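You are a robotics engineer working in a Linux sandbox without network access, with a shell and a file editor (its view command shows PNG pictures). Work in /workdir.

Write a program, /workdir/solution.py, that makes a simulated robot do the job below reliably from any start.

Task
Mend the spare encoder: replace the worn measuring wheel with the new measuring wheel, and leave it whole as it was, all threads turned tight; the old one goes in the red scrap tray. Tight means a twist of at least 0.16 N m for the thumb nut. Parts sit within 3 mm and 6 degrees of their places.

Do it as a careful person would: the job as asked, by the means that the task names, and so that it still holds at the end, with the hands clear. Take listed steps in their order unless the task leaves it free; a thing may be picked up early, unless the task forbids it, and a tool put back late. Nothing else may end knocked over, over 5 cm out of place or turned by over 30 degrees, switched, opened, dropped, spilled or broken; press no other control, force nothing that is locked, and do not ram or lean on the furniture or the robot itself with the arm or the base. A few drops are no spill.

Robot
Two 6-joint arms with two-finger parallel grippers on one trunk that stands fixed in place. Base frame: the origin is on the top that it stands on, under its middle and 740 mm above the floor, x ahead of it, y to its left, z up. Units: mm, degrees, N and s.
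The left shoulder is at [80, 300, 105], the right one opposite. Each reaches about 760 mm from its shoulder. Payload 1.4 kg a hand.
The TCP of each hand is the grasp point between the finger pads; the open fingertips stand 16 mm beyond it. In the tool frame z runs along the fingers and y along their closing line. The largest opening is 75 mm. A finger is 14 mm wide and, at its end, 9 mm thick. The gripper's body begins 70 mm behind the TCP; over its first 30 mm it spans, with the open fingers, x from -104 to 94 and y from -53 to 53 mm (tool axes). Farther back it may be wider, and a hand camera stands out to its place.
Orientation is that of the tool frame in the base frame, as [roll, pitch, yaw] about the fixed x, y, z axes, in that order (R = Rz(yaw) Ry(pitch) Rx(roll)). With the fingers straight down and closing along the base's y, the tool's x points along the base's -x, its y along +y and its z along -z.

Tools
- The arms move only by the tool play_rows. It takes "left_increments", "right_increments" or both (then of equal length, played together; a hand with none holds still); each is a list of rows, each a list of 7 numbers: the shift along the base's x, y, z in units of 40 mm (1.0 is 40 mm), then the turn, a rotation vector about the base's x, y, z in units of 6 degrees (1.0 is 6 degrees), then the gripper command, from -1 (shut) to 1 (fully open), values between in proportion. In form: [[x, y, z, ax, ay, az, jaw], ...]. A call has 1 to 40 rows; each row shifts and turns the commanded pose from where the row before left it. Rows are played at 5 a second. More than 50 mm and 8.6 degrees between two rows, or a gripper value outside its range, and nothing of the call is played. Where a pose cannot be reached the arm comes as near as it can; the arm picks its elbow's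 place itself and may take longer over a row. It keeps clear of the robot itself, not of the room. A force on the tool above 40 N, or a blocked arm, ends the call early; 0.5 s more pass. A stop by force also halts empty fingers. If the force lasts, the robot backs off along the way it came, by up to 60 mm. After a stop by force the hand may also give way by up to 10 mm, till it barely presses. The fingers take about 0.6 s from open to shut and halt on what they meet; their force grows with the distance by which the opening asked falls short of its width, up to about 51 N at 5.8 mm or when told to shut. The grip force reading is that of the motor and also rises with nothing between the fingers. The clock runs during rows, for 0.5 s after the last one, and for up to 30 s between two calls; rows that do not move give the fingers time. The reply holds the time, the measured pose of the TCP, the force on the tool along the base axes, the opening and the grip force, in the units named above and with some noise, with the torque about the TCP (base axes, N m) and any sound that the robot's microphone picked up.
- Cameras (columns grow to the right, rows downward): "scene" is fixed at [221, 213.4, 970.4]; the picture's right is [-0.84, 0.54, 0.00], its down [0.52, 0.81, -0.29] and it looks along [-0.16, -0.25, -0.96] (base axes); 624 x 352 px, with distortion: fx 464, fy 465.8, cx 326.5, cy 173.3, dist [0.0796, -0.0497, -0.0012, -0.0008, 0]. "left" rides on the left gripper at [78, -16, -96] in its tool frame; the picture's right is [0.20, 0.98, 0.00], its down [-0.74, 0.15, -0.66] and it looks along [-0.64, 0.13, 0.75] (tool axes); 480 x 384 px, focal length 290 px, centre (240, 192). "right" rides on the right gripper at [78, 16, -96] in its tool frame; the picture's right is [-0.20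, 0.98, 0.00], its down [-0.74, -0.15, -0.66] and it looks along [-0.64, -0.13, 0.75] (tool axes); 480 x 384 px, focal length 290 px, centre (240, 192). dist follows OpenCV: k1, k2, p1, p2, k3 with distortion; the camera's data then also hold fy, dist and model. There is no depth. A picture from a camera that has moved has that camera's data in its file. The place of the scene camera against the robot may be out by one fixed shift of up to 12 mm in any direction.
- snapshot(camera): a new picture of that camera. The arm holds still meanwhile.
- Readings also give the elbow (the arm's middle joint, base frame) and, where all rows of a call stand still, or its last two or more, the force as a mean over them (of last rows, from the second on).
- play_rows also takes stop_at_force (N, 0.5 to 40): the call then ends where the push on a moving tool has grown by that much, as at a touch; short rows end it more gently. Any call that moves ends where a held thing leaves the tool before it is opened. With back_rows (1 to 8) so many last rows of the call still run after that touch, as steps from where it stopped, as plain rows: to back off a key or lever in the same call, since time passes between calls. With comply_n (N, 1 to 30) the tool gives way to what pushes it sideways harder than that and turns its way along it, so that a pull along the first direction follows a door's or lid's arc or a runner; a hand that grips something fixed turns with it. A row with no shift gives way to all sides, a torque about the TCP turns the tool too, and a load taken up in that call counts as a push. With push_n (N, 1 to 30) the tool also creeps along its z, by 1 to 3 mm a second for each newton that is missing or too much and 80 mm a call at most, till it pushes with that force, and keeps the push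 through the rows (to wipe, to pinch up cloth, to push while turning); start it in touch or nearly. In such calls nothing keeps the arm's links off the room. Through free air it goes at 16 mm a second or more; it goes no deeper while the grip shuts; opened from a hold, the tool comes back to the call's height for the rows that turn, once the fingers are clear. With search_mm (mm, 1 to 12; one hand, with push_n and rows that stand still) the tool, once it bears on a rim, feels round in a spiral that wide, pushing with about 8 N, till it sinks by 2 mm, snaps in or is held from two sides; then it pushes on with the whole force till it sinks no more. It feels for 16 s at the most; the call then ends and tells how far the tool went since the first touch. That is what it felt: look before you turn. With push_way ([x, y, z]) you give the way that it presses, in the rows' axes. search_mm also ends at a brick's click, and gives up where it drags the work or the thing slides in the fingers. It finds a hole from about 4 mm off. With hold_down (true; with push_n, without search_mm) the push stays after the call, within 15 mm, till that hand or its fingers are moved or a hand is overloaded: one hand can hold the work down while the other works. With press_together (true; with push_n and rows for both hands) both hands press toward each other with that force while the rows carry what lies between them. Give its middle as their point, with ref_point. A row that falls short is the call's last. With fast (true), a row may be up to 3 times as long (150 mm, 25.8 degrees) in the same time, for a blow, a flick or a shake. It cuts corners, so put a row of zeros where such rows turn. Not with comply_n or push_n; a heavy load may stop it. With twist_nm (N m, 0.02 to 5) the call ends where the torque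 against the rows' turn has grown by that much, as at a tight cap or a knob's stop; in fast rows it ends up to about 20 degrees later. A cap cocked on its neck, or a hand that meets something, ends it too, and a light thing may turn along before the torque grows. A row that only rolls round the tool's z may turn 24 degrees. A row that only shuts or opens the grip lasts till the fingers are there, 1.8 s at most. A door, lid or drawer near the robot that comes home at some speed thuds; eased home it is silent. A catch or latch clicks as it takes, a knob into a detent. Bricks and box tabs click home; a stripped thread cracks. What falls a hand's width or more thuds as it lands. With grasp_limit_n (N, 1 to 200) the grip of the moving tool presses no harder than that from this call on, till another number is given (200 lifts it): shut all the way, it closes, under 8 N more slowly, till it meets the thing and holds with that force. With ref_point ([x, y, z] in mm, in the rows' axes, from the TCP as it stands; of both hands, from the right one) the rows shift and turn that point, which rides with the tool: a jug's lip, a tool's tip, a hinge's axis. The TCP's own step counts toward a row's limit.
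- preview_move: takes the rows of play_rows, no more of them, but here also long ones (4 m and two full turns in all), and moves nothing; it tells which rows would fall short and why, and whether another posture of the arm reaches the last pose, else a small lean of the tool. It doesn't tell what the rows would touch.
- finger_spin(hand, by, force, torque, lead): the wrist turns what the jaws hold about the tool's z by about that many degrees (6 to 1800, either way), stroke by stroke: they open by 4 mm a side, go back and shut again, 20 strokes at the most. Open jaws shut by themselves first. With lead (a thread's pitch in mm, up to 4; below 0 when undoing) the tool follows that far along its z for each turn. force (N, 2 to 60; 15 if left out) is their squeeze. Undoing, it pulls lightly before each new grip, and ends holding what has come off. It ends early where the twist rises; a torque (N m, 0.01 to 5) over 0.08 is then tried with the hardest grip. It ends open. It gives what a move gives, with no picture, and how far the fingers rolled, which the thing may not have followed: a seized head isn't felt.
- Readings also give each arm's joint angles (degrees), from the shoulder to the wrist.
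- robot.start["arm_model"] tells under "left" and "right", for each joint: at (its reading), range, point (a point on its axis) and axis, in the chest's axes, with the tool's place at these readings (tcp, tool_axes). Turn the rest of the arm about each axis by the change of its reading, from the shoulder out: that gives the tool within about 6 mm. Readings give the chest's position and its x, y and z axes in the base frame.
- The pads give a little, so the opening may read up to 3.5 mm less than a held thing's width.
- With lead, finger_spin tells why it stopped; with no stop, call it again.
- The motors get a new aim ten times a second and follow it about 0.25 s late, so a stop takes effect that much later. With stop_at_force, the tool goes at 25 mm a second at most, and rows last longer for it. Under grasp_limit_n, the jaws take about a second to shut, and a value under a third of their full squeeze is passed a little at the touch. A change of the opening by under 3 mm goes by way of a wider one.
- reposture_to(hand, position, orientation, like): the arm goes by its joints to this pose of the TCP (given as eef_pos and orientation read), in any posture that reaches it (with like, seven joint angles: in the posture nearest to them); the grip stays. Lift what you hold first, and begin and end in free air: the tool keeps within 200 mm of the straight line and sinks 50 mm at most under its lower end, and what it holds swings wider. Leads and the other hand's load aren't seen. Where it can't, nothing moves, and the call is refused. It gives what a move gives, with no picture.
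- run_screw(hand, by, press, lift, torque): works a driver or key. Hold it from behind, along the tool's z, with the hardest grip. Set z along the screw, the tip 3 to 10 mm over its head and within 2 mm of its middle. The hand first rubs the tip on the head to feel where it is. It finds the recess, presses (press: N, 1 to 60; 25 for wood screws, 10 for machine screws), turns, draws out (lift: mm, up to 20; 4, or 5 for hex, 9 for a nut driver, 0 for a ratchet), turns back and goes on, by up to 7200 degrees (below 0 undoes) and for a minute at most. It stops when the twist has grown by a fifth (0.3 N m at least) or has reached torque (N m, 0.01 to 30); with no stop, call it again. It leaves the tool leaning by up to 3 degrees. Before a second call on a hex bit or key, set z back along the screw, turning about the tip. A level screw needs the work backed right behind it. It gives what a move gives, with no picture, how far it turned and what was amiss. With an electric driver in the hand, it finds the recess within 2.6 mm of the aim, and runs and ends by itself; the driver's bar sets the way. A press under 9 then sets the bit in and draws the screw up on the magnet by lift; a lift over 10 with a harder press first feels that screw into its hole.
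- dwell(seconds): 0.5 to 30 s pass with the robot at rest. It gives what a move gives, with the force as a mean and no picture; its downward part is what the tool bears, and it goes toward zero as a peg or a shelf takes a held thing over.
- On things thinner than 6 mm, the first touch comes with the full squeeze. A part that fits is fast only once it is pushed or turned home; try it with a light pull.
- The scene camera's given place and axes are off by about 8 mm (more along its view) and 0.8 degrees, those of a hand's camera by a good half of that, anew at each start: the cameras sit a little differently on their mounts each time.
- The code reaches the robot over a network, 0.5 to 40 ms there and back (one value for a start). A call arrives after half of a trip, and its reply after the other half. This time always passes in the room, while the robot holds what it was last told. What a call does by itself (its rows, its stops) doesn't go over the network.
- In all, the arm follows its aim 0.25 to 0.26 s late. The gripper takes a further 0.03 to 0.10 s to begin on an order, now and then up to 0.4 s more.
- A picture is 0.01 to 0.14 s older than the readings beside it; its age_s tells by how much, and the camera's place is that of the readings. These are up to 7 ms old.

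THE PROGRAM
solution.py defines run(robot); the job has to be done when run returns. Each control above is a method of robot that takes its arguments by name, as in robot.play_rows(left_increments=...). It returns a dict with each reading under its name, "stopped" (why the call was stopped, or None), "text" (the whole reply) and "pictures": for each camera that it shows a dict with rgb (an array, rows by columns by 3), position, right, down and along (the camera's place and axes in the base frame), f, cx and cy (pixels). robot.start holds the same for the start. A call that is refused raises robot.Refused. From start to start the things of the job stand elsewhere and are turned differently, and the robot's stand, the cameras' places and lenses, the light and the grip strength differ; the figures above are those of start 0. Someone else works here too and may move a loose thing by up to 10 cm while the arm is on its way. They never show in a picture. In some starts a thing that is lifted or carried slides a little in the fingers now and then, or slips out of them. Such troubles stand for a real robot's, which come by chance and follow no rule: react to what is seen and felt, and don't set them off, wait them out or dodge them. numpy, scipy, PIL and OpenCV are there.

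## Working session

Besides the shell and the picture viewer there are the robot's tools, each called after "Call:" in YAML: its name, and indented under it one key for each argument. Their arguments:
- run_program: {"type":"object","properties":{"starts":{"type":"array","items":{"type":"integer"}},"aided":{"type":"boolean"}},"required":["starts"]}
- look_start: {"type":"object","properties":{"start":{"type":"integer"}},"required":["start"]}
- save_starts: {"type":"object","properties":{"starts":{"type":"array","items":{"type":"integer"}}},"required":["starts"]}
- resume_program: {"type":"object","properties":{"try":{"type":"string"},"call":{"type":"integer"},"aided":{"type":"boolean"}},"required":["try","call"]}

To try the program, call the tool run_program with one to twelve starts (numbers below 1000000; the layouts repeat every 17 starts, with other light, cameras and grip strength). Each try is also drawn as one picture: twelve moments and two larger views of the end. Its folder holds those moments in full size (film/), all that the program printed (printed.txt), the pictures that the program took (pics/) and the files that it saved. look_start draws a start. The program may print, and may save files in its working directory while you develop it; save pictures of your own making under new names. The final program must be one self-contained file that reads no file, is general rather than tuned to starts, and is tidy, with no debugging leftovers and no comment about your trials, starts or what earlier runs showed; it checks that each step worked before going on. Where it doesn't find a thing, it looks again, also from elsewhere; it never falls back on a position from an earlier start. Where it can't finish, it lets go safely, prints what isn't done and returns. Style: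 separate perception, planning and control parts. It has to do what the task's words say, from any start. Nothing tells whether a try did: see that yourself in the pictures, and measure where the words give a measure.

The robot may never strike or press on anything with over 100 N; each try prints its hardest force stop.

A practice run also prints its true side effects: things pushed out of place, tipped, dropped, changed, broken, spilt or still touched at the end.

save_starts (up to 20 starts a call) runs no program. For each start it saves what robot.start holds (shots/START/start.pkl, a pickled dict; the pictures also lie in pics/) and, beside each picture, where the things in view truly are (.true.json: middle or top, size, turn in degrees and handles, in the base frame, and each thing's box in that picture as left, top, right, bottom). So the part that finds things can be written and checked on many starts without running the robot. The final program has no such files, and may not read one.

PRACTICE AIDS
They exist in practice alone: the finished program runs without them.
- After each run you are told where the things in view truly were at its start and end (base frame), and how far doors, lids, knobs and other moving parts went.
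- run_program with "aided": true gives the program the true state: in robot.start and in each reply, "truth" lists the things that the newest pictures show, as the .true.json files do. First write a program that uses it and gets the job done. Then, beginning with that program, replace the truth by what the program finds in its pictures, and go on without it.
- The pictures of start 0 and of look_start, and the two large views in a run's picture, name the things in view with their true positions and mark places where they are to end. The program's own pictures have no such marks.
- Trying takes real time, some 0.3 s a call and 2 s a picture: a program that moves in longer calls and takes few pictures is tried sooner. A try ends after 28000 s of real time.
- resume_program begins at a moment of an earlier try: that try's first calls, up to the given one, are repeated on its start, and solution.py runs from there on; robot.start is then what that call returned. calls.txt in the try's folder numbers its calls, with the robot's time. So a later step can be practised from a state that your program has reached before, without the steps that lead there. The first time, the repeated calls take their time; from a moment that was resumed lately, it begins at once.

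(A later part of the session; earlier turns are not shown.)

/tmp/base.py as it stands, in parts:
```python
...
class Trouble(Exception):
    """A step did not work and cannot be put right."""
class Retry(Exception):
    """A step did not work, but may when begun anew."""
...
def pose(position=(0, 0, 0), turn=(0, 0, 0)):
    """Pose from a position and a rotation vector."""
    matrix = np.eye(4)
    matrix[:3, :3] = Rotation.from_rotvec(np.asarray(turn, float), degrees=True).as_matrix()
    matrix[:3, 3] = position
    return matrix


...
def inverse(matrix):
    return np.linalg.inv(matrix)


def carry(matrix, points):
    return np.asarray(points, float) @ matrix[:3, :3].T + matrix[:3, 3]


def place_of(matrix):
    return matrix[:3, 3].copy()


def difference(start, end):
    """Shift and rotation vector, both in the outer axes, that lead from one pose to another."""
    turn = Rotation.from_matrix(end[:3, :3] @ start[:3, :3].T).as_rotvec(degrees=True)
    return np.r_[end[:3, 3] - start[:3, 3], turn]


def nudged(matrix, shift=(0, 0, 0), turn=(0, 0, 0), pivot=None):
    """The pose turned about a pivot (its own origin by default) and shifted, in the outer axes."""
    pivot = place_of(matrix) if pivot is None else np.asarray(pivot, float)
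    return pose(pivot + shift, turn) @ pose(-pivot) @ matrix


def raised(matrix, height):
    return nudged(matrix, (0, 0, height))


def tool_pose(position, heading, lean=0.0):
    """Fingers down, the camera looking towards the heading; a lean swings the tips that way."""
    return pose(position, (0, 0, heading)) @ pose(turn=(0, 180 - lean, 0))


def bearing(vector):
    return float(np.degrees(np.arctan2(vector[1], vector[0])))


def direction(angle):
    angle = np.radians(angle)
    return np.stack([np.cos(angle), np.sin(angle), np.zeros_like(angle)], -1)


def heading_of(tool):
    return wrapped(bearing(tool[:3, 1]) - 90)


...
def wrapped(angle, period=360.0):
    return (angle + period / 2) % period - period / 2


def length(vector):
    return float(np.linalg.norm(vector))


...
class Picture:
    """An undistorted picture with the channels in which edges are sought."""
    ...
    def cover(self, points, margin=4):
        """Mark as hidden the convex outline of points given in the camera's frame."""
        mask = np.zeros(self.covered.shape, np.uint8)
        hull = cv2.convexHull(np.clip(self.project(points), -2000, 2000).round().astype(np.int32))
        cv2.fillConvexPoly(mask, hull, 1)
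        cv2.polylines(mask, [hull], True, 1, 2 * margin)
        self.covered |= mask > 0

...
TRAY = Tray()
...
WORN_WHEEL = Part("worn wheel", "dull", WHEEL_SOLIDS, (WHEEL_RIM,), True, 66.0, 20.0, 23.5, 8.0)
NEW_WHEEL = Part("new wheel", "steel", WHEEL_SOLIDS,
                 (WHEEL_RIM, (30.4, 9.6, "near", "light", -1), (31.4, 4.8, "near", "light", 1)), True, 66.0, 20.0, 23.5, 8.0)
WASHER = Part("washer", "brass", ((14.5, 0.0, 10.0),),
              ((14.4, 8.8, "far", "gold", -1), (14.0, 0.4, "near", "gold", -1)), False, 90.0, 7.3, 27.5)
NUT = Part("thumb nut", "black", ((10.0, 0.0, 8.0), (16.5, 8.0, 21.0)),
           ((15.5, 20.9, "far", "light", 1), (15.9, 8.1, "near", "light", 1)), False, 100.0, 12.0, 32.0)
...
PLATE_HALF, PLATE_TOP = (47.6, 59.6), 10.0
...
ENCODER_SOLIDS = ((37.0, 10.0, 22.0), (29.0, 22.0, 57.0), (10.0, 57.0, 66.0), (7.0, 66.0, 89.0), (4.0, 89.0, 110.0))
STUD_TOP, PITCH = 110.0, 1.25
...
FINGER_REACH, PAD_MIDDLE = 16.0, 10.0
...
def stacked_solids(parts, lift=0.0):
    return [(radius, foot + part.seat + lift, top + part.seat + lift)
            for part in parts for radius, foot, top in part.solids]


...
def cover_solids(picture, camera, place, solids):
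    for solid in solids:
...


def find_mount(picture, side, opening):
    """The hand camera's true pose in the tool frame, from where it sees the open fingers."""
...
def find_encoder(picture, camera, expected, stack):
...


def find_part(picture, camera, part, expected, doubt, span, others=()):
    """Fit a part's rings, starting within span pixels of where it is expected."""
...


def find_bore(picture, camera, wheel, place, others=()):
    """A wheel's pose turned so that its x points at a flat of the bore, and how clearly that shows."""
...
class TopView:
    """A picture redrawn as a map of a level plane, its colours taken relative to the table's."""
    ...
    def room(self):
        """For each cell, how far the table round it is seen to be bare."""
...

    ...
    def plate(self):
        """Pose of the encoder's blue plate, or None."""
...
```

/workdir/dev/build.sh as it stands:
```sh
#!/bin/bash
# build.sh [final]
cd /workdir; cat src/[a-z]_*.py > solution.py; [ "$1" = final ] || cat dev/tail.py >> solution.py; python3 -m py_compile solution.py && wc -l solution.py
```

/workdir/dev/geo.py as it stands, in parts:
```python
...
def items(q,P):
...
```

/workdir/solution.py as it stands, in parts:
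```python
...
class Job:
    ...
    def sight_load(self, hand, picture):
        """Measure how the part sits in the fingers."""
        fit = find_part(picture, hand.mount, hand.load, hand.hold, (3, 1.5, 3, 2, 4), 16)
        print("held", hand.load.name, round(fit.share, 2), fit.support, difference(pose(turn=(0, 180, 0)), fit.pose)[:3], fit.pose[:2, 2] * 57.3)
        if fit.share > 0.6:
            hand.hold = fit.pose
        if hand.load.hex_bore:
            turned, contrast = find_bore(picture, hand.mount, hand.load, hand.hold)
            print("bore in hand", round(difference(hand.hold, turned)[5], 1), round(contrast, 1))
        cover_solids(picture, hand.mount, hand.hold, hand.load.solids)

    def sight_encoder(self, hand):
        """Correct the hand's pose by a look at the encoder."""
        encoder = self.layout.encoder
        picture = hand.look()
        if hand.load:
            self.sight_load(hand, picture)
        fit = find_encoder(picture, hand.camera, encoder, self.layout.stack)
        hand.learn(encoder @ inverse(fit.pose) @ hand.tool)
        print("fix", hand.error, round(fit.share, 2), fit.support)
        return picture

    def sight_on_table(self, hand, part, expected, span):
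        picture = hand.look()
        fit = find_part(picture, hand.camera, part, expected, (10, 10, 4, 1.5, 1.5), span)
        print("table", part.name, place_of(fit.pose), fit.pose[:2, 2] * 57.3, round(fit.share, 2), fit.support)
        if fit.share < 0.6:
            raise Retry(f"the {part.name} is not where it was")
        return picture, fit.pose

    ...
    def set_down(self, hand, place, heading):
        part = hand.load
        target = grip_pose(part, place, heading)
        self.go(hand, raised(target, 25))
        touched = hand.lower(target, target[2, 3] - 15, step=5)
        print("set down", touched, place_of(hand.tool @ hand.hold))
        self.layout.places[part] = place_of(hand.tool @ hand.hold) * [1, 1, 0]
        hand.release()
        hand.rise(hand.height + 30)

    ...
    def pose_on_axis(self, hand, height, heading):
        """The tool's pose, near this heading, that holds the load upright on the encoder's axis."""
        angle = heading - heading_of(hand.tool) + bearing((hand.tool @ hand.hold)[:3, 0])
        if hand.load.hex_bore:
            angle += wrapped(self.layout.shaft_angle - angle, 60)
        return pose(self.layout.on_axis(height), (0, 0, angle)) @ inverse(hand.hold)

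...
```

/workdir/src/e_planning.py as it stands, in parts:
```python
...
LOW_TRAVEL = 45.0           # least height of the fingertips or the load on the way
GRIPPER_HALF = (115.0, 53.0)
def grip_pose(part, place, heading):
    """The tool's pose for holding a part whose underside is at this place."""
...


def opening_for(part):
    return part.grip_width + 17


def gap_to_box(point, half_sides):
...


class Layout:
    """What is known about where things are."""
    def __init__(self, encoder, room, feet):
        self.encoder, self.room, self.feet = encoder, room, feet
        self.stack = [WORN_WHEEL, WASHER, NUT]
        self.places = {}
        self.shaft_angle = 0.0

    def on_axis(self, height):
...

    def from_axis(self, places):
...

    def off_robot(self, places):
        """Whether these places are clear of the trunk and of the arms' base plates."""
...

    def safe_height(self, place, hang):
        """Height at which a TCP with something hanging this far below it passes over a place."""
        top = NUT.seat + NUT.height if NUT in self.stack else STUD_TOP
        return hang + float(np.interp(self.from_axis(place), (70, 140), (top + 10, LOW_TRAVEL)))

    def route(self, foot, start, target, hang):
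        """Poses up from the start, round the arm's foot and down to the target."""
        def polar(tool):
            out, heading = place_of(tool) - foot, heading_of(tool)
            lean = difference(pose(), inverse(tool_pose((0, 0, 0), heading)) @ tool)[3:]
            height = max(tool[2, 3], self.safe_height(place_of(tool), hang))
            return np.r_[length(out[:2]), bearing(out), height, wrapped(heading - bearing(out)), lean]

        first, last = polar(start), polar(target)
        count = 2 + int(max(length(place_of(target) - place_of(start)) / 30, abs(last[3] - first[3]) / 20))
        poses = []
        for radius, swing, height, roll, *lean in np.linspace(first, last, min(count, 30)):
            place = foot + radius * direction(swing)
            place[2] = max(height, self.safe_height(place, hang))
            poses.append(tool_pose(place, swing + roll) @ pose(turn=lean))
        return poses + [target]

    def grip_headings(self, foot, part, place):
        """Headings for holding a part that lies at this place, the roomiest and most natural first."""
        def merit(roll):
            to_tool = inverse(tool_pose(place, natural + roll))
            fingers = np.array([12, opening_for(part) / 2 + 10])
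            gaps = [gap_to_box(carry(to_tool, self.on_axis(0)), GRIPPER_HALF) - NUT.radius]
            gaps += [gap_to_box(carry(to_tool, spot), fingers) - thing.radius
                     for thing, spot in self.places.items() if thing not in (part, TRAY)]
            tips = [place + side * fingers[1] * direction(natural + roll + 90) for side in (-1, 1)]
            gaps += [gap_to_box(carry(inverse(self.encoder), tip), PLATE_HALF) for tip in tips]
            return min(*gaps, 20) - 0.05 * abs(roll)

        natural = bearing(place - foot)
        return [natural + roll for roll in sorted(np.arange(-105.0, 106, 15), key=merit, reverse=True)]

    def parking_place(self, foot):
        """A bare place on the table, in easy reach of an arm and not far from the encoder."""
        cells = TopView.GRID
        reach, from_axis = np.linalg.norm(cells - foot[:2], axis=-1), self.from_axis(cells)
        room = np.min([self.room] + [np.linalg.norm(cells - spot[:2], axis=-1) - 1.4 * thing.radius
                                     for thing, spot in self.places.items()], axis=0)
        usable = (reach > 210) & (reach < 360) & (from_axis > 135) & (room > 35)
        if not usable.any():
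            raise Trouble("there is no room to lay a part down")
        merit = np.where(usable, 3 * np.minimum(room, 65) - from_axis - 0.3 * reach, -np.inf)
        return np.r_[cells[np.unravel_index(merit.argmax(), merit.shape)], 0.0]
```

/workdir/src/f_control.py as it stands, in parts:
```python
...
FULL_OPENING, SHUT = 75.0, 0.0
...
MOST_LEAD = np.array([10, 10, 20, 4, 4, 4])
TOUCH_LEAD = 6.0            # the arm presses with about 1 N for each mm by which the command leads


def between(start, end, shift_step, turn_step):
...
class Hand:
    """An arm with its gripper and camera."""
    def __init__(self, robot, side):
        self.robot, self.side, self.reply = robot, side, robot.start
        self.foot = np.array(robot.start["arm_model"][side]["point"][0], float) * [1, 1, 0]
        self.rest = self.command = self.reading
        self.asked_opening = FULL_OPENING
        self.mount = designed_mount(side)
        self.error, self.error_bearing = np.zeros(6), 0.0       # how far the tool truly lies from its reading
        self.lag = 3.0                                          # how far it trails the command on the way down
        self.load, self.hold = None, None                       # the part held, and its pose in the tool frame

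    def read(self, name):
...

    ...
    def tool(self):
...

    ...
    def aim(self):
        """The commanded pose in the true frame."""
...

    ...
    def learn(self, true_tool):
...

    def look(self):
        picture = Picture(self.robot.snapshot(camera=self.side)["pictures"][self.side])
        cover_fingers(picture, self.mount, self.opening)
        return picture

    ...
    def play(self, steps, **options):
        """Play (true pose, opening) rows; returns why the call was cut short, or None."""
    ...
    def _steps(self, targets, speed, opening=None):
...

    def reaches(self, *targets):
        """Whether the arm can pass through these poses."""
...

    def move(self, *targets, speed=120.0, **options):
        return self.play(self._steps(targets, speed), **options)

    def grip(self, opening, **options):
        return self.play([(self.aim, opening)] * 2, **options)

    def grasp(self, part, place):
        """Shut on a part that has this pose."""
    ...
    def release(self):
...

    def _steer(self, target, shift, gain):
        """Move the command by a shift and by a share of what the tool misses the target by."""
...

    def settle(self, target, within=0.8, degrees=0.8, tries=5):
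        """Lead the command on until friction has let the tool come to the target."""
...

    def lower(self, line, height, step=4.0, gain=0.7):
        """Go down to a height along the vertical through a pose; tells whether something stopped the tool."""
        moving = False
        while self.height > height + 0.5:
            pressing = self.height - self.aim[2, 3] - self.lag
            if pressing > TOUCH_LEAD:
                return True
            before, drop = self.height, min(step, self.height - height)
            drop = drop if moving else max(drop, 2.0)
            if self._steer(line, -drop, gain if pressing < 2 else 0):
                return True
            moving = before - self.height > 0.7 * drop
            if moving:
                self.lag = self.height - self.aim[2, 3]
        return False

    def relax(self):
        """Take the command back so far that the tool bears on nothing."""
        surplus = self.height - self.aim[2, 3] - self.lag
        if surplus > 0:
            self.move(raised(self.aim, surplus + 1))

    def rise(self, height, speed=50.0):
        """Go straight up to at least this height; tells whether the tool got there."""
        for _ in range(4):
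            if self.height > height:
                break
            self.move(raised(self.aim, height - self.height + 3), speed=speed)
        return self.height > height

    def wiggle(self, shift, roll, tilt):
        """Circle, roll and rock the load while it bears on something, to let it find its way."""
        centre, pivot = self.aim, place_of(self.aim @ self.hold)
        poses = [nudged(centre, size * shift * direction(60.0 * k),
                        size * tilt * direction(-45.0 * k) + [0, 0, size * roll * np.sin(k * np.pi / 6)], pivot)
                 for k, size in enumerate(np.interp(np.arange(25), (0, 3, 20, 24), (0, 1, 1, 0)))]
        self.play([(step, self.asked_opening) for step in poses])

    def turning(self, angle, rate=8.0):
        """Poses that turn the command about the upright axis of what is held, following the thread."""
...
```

```bash
cd /workdir && python3 - <<'E'
s=open('src/e_planning.py').read()
a=s.index('    def safe_height'); b=s.index('    def parking_place')
s=s[:a]+'''    def safe_height(self, place, hang):
        """Height at which a TCP with something hanging this far below it passes over a place."""
        top = NUT.seat + NUT.height if NUT in self.stack else STUD_TOP
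        return hang + float(np.interp(self.from_axis(place), (75, 145), (top + 12, LOW_TRAVEL)))

    def routes(self, foot, start, target, hang):
        """Ways up from the start, round the arm's foot and down to the target, the most direct first."""
        def polar(tool):
            out, heading = place_of(tool) - foot, heading_of(tool)
            lean = difference(pose(), inverse(tool_pose((0, 0, 0), heading)) @ tool)[3:]
            return np.r_[length(out[:2]), bearing(out), wrapped(heading - bearing(out)), lean]

        first, last = polar(start), polar(target)
        count = min(30, 2 + int(max(length(place_of(target) - place_of(start)) / 25, abs(last[2] - first[2]) / 15)))
        for swing_pace, roll_pace in ((1, 1), (0.4, 1), (2.5, 1), (1, 0.3), (1, 3), (0.4, 3), (2.5, 0.3)):
            poses = []
            for share in np.linspace(0, 1, count):
                radius, swing, roll, *lean = first + (last - first) * share ** np.array([1, swing_pace, roll_pace, 1, 1, 1])
                place = foot + radius * direction(swing)
                place[2] = max(np.interp(share, (0, 1), (start[2, 3], target[2, 3])), self.safe_height(place, hang))
                poses.append(tool_pose(place, swing + roll) @ pose(turn=lean))
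            yield poses + [target]

    def grip_headings(self, foot, part, place, flat=None):
        """Headings for holding a part that lies at this place, the roomiest and most natural first.

        A wheel sits most firmly with the pads parallel to a flat of its bore.
        """
        def merit(heading):
            to_tool = inverse(tool_pose(place, heading))
            fingers = np.array([12, opening_for(part) / 2 + 10])
            gaps = [gap_to_box(carry(to_tool, self.on_axis(0)), GRIPPER_HALF) - NUT.radius]
            gaps += [gap_to_box(carry(to_tool, spot), fingers) - thing.radius
                     for thing, spot in self.places.items() if thing not in (part, TRAY)]
            tips = [place + side * fingers[1] * direction(heading + 90) for side in (-1, 1)]
            gaps += [gap_to_box(carry(inverse(self.encoder), tip), PLATE_HALF) for tip in tips]
            askew = 0 if flat is None else abs(square_heading(heading, flat) - heading)
            return min(*gaps, 20) - 0.05 * abs(heading - natural) - 0.7 * askew

        natural = bearing(place - foot)
        headings = np.arange(-120, 121, 15) + (natural if flat is None else square_heading(natural, flat))
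        return sorted(headings[np.abs(headings - natural) < 110], key=merit, reverse=True)

'''+s[b:]
s=s.replace('''def opening_for''','''def square_heading(heading, flat):
    """The nearest heading at which the pads lie parallel to a hexagon with a flat facing this way."""
    return heading + wrapped(flat - 90 - heading, 60)


def opening_for''')
s=s.replace("        self.shaft_angle = 0.0\n","        self.shaft_flat = bearing(encoder[:3, 1])\n")
open('src/e_planning.py','w').write(s)

s=open('src/f_control.py').read()
s=s.replace('''TOUCH_LEAD = 6.0            # the arm presses with about 1 N for each mm by which the command leads
''','''TOUCH_LEAD = 6.0            # the arm presses with about 1 N for each mm by which the command leads
BACKLASH = 10.0             # lead that friction may swallow where the way reverses
''')
s=s.replace('''        self.lag = 3.0                                          # how far it trails the command on the way down
''','''        self.lag = None                                         # how far it trails the command on its way down
        self.droop = 8.0                                        # and on its way up
''')
a=s.index('    def lower('); b=s.index('    def wiggle')
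s=s[:a]+'''    def lower(self, line, height, step=4.0, gain=0.7):
        """Go down to a height along the vertical through a pose; tells whether something stopped the tool."""
        moving, first_lag = False, self.height - self.aim[2, 3] + BACKLASH
        while self.height > height + 0.5:
            pressing = self.height - self.aim[2, 3] - (first_lag if self.lag is None else self.lag)
            if pressing > TOUCH_LEAD:
                return True
            before, drop = self.height, min(step, self.height - height)
            drop = drop if moving else max(drop, 2.0)
            if self._steer(line, -drop, gain if pressing < 2 else 0):
                return True
            moving = before - self.height > 0.7 * drop
            if moving:
                self.lag = self.height - self.aim[2, 3]
        return False

    def relax(self):
        """Take the command back so far that the tool bears on nothing."""
        surplus = self.height - self.aim[2, 3] - (self.lag or 0)
        if surplus > 0:
            self.move(raised(self.aim, surplus + 1))

    def rise(self, height, speed=50.0):
        """Go straight up to at least this height; tells whether the tool got there."""
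        self.lag = None
        while self.height < height and self.aim[2, 3] - self.height < 20:
            goal = max(height + self.droop, self.aim[2, 3] + height - self.height) + 1
            if self.move(raised(self.aim, goal - self.aim[2, 3]), speed=speed):
                break
        return self.height > height - 3

'''+s[b:]
s=s.replace('''    def move(self, *targets, speed=120.0, **options):
        return self.play(self._steps(targets, speed), **options)
''','''    def move(self, *targets, speed=120.0, **options):
        return self.play(self._steps(targets, speed), **options)

    def travel(self, route):
        self.lag = None
        return self.move(*route, speed=150)
''')
s+='''
    def regrip(self, target, lead, opening):
        """Open, roll back to the target and shut again; returns a better lead for the next time."""
        self.load = None
        self.play([(self.aim, opening)] + self._steps([nudged(target, lead[:3], lead[3:])], 120, opening))
        lead = np.clip(lead + 0.6 * difference(self.tool, target), -MOST_LEAD, MOST_LEAD)
        self.settle(target, 2.0, 2.5, tries=2)
        self.grip(SHUT)
        return lead

    def comes_up(self):
        """Pull lightly on what is held; tells whether it followed."""
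        start, before = self.aim, self.height
        self.move(raised(start, 14), speed=25)
        print("rise", round(self.height - before, 1))
        if self.height - before > 4:
            return True
        self.move(start)
        return False

    def outlines(self):
        """Point sets whose hulls hold the gripper and the arm's links."""
        cube = np.array([[x, y, z] for x in (-1, 1) for y in (-1, 1) for z in (-1, 1)])
        elbow, wrist = np.array(self.read("elbow")), carry(self.tool, (-45, 0, -240))
        return [carry(self.tool, cube * (140, 75, 130) + (10, 0, -110)),
                np.vstack([self.foot + 45 * cube, elbow + 50 * cube]), np.vstack([elbow + 50 * cube, wrist + 50 * cube])]
'''
open('src/f_control.py','w').write(s)
E
cat > src/z_job.py <<'E'
# =====================================================================================
# The job
# =====================================================================================

TRIES = 6
STROKE = 120.0
SNUG_TWIST, FINAL_TWIST = 0.15, 0.4


class Job:
    def __init__(self, robot):
        self.robot = robot
        self.hands = [Hand(robot, "left"), Hand(robot, "right")]
        self.hand = self.hands[0]       # the one at work
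        self.layout = None

    # ----- moving

    def hand_for(self, place):
        return min(self.hands, key=lambda hand: length(place - hand.foot) + 1.5 * self.layout.from_axis(hand.foot))

    def route(self, hand, target, *onward):
        """A way to the target that the arm can follow, and on through the other poses, or None."""
        ways = self.layout.routes(hand.foot, hand.tool, target, hand.hang + hand.droop)
        return next((way for way in ways if hand.reaches(*way, *onward)), None)

    def go(self, target):
        hand = self.hand
        way = self.route(hand, target)
        hitch = hand.travel(way) if way else "no way found"
        if hitch:
            raise Retry(f"the {hand.side} arm did not get through ({hitch})")

    def go_to_rest(self):
        if length(place_of(self.hand.reading) - place_of(self.hand.rest)) > 40:
            self.go(self.hand.rest)

    def use(self, hand):
        """Put this hand to work, with the other one out of its way."""
        if hand is not self.hand:
            self.go_to_rest()
            self.hand = hand
        return hand

    def withdraw(self):
        self.hand.rise(self.layout.safe_height(place_of(self.hand.tool), self.hand.hang))

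    def natural_heading(self):
        return bearing(self.layout.on_axis(0) - self.hand.foot)

    def hover_over(self, part, place, height, flat=None):
        """Go to above a place on the table; returns a heading at which a part can be held there."""
        hand = self.hand
        for heading in self.layout.grip_headings(hand.foot, part, place, flat):
            grip = grip_pose(part, place, heading)
            leeway = [nudged(grip, -10 * direction(bearing(place - hand.foot))), raised(grip, -6)]
            if hand.reaches(hand.aim, grip, *leeway) or self.route(hand, raised(grip, height), grip, *leeway):
                if self.route(hand, raised(grip, height), grip, *leeway):
                    self.go(raised(grip, height))
                    return heading
        raise Trouble(f"the arm cannot hold the {part.name} at {place[:2].round()}")

    # ----- looking

    def scene_picture(self):
        picture = Picture(self.robot.snapshot(camera="scene")["pictures"]["scene"])
        for hand in self.hands:
            for points in hand.outlines():
                picture.cover(carry(inverse(picture.stated_pose), points))
        return picture, picture.stated_pose

    def views(self):
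        """Pictures of the table with their cameras: from where the hand is, from above, from other sides."""
        yield self.hand.look(), self.hand.camera
        self.go_to_rest()
        yield self.scene_picture()
        for hand in [self.hand] if self.hand.load else self.hands:
            self.use(hand)
            for swing in (0, 35, 70, 105):
                heading = -np.sign(hand.foot[1]) * swing
                lookout = tool_pose(hand.foot + 200 * direction(heading) + [0, 0, 175], heading, 15)
                if self.route(hand, lookout):
                    self.go(lookout)
                    yield hand.look(), hand.camera

    def search(self, thing):
        """Find a thing that lies somewhere on the table."""
        layout = self.layout
        taken = [spot for other, spot in layout.places.items() if other not in (thing, TRAY) and thing is not TRAY]

        def allowed(cells):
            return np.all([layout.off_robot(cells), layout.from_axis(cells) > 40,
                           *(np.linalg.norm(cells - spot[:2], axis=-1) > 25 for spot in taken)], axis=0)

        for picture, camera in self.views():
            cover_solids(picture, camera, layout.encoder, [*ENCODER_SOLIDS, *stacked_solids(layout.stack)])
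            if self.hand.load:
                cover_solids(picture, camera, self.hand.tool @ self.hand.hold, self.hand.load.solids)
            place = TopView(picture, camera, thing.height / 2).spot(thing.colour, thing.radius, allowed)
            print("search", thing.name, place)
            if place is not None:
                layout.places[thing] = place
                return
        raise Trouble(f"the {thing.name} is nowhere to be seen")

    def survey(self):
        for hand in self.hands:
            fit = find_mount(Picture(self.robot.start["pictures"][hand.side]), hand.side, hand.opening)
            print("mount", fit.share, difference(hand.mount, fit.pose))
            hand.mount = fit.pose
        view = TopView(*self.scene_picture(), PLATE_TOP)
        self.layout = Layout(view.plate(), view.room(), [hand.foot for hand in self.hands])
        for thing in (TRAY, NEW_WHEEL):
            self.layout.places[thing] = view.spot(thing.colour, thing.radius, self.layout.off_robot)
            if self.layout.places[thing] is None:
                self.search(thing)
        print("encoder", place_of(self.layout.encoder), list(self.layout.places.values()))

    def sight_load(self, picture):
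        """Measure how the part sits in the fingers."""
        hand = self.hand
        fit = find_part(picture, hand.mount, hand.load, hand.hold, (3, 1.5, 3, 2, 4), 16)
        print("held", hand.load.name, round(fit.share, 2), fit.support, place_of(fit.pose), fit.pose[:2, 2] * 57.3)
        if fit.share > 0.6:
            hand.hold = fit.pose
        if hand.load.hex_bore:
            turned, contrast = find_bore(picture, hand.mount, hand.load, hand.hold)
            print("bore in hand", round(difference(hand.hold, turned)[5], 1), round(contrast, 1))
            if contrast > 7:
                hand.hold = turned
        cover_solids(picture, hand.mount, hand.hold, hand.load.solids)

    def sight_encoder(self):
        """Correct the hand's pose by a look at the encoder."""
        hand, encoder = self.hand, self.layout.encoder
        picture = hand.look()
        if hand.load:
            self.sight_load(picture)
        fit = find_encoder(picture, hand.camera, encoder, self.layout.stack)
        if fit.share < 0.6 or fit.support < 40:
            print("bad fix", round(fit.share, 2), fit.support)
            raise Retry("the encoder was not made out")
        hand.learn(encoder @ inverse(fit.pose) @ hand.tool)
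        print("fix", hand.error, round(fit.share, 2), fit.support)
        return picture

    def sight_on_table(self, part, expected, span):
        picture = self.hand.look()
        fit = find_part(picture, self.hand.camera, part, expected, (10, 10, 4, 1.5, 1.5), span)
        print("table", part.name, place_of(fit.pose), fit.pose[:2, 2] * 57.3, round(fit.share, 2), fit.support)
        if fit.share < 0.6:
            raise Retry(f"the {part.name} is not where it was")
        return picture, fit.pose

    def visit_encoder(self):
        self.go(tool_pose(self.layout.on_axis(160), self.natural_heading(), 12))
        return self.sight_encoder()

    # ----- taking and putting

    def take_from_table(self, part):
        place = self.layout.places[part]
        hand = self.use(self.hand_for(place))
        hand.asked_opening = opening_for(part)
        heading = self.hover_over(part, place, 50)
        picture, found = self.sight_on_table(part, pose(place), 50)
        if part.hex_bore:
            found, contrast = find_bore(picture, hand.camera, part, found)
            print("bore", round(bearing(found[:3, 0]), 1), round(contrast, 1))
            heading = self.hover_over(part, place_of(found), 45, bearing(found[:3, 0]))
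        grip = grip_pose(part, place_of(found), heading)
        hand.lower(grip, grip[2, 3] + 17, step=12)
        picture, found = self.sight_on_table(part, found, 14)
        grip = grip_pose(part, place_of(found), heading)
        hand.lower(grip, grip[2, 3], step=6)
        print("miss", difference(hand.tool, grip))
        hand.grasp(part, nudged(found, turn=(0, 0, heading_of(hand.tool) + 90 - bearing(found[:3, 0]))))
        del self.layout.places[part]
        hand.rise(grip[2, 3] + 20)
        self.sight_load(hand.look())

    def reach_for_seated(self, part, heading):
        hand = self.hand
        hand.asked_opening = opening_for(part)
        self.visit_encoder()
        grip = grip_pose(part, self.layout.on_axis(part.seat), heading)
        hand.move(raised(grip, self.layout.safe_height(place_of(grip), FINGER_REACH) - grip[2, 3]))
        hand.lower(grip, grip[2, 3] + 18, step=12)
        self.sight_encoder()
        hand.lower(grip, grip[2, 3], step=6)
        print("miss", difference(hand.tool, grip))
        return grip

    def lift_off(self, part):
        hand, layout = self.hand, self.layout
        self.reach_for_seated(part, square_heading(self.natural_heading(), layout.shaft_flat))
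        hand.grasp(part, pose(layout.on_axis(part.seat), (0, 0, layout.shaft_flat)))
        layout.stack.remove(part)
        hand.rise(STUD_TOP + 6 + hand.hang, speed=30)

    def set_down(self, place, heading):
        hand, part = self.hand, self.hand.load
        target = grip_pose(part, place, heading)
        hand.lower(target, target[2, 3] + 20, step=15)
        touched = hand.lower(target, target[2, 3] - 15, step=5)
        print("set down", touched, place_of(hand.tool @ hand.hold))
        self.layout.places[part] = place_of(hand.tool @ hand.hold) * [1, 1, 0]
        hand.release()
        hand.rise(hand.height + 30)

    def lay_aside(self):
        place = self.layout.parking_place(self.hand.foot)
        self.set_down(place, self.hover_over(self.hand.load, place, 30))

    def put_in_tray(self):
        hand, part = self.hand, self.hand.load
        heading = self.hover_over(part, self.layout.places[TRAY], 85)
        picture = hand.look()
        self.sight_load(picture)
        place = TopView(picture, hand.camera, TRAY.height / 2).spot(TRAY.colour, TRAY.radius, self.layout.off_robot)
        print("tray", place)
        self.set_down(place + [0, 0, TRAY.floor], heading)

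    def pose_on_axis(self, height, heading):
        """The tool's pose, near this heading, that holds the load upright on the encoder's axis."""
        hand = self.hand
        angle = heading - heading_of(hand.tool) + bearing((hand.tool @ hand.hold)[:3, 0])
        if hand.load.hex_bore:
            angle += wrapped(self.layout.shaft_flat - angle, 60)
        return pose(self.layout.on_axis(height), (0, 0, angle)) @ inverse(hand.hold)

    def bring_over_stud(self, heading):
        hand = self.hand
        self.go(self.pose_on_axis(STUD_TOP + 12 + hand.droop, heading))
        self.sight_encoder()
        line = self.pose_on_axis(STUD_TOP + 5, heading_of(hand.tool))
        hand.lower(line, line[2, 3], step=4)
        self.sight_encoder()
        line = self.pose_on_axis(STUD_TOP + 5, heading_of(hand.tool))
        print("miss", difference(hand.tool, line))
        hand.settle(line, 1.2, 1.5)
        return line

    def slide_on(self):
        hand, part = self.hand, self.hand.load
        line = self.bring_over_stud(self.natural_heading())
        for _ in range(6):
            hand.lower(line, part.seat + hand.hang - 6, gain=0.5)
            gap = (hand.tool @ hand.hold)[2, 3] - part.seat
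            print("gap", round(gap, 1), difference(hand.tool, line))
            if gap < 2.5:
                break
            hand.wiggle(3, 5, 1.5)
        hand.release()
        self.layout.stack.append(part)
        self.withdraw()
        picture = self.sight_encoder()
        fit = find_part(picture, hand.camera, part, raised(self.layout.encoder, part.seat), (1, 1, 6, 2, 2), 20, [(4, 0, STUD_TOP - part.seat)])
        print("seated", place_of(fit.pose) - self.layout.on_axis(part.seat), fit.share)

    # ----- the nut

    def unscrew(self):
        hand = self.hand
        grip = self.reach_for_seated(NUT, self.natural_heading() - STROKE / 2)
        hand.grip(SHUT)
        lead = difference(grip, hand.aim)
        for stroke in range(30):
            hand.move(*hand.turning(STROKE))
            if hand.comes_up():
                break
            grip = raised(grip, PITCH * STROKE / 360)
            lead = hand.regrip(grip, lead, opening_for(NUT))
        hand.load, hand.hold = NUT, inverse(grip_pose(NUT, (0, 0, 0), 0))
        self.layout.stack.remove(NUT)
        hand.rise(STUD_TOP + 6 + hand.hang)

    def screw_on(self):
        hand = self.hand
        first = self.natural_heading() + STROKE / 2
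        for attempt in range(4):
            line = self.bring_over_stud(first)
            hand.lower(line, NUT.seat + hand.hang, step=3, gain=0.4)
            print("nut at", place_of(hand.tool @ hand.hold) - self.layout.on_axis(0))
            hand.move(*hand.turning(-STROKE))
            print("nut at", place_of(hand.tool @ hand.hold) - self.layout.on_axis(0))
            hand.relax()
            if not hand.comes_up():
                break
        self.layout.stack.append(NUT)
        grip = grip_pose(NUT, self.layout.on_axis(107.0), first)
        lead = np.zeros(6)
        for stroke in range(30):
            lead = hand.regrip(grip, lead, opening_for(NUT))
            hitch = hand.move(*hand.turning(-STROKE), twist_nm=SNUG_TWIST)
            if hitch:
                break
            grip = raised(grip, -PITCH * STROKE / 360)
        print("strokes", stroke, hitch)
        hand.regrip(nudged(grip, turn=(0, 0, -40)), lead, opening_for(NUT))
        before = heading_of(hand.tool)
        hitch = hand.move(*hand.turning(-70, 2), twist_nm=FINAL_TWIST)
        print("final", hitch, before - heading_of(hand.tool))
        hand.grip(opening_for(NUT))
        self.withdraw()
        picture = self.sight_encoder()
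        fit = find_part(picture, hand.camera, NUT, raised(self.layout.encoder, NUT.seat), (1, 1, 6, 2, 2), 20)
        print("seated", place_of(fit.pose) - self.layout.on_axis(NUT.seat), fit.share)

    def fetch(self, part):
        for _ in range(3):
            try:
                return self.take_from_table(part)
            except Retry as reason:
                print("again:", reason)
                self.withdraw()
                self.search(part)
        raise Trouble("not fetched")

    def do(self):
        self.survey()
        places = self.layout.places
        self.use(self.hand_for(places[NEW_WHEEL]))
        self.unscrew()
        self.lay_aside()
        self.lift_off(WASHER)
        self.lay_aside()
        self.use(self.hand_for(places[TRAY]))
        self.lift_off(WORN_WHEEL)
        self.put_in_tray()
        self.fetch(NEW_WHEEL)
        self.slide_on()
        self.fetch(WASHER)
        self.slide_on()
        self.fetch(NUT)
        self.screw_on()
        self.go_to_rest()


def run(robot):
    job = Job(robot)
    try:
        job.do()
    except (Retry, Trouble) as reason:
        print("FAILED", reason)
        job.hand.look(); job.scene_picture(); robot.dwell(seconds=2); job.scene_picture()
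E
dev/build.sh
```

```text
1256 solution.py
```

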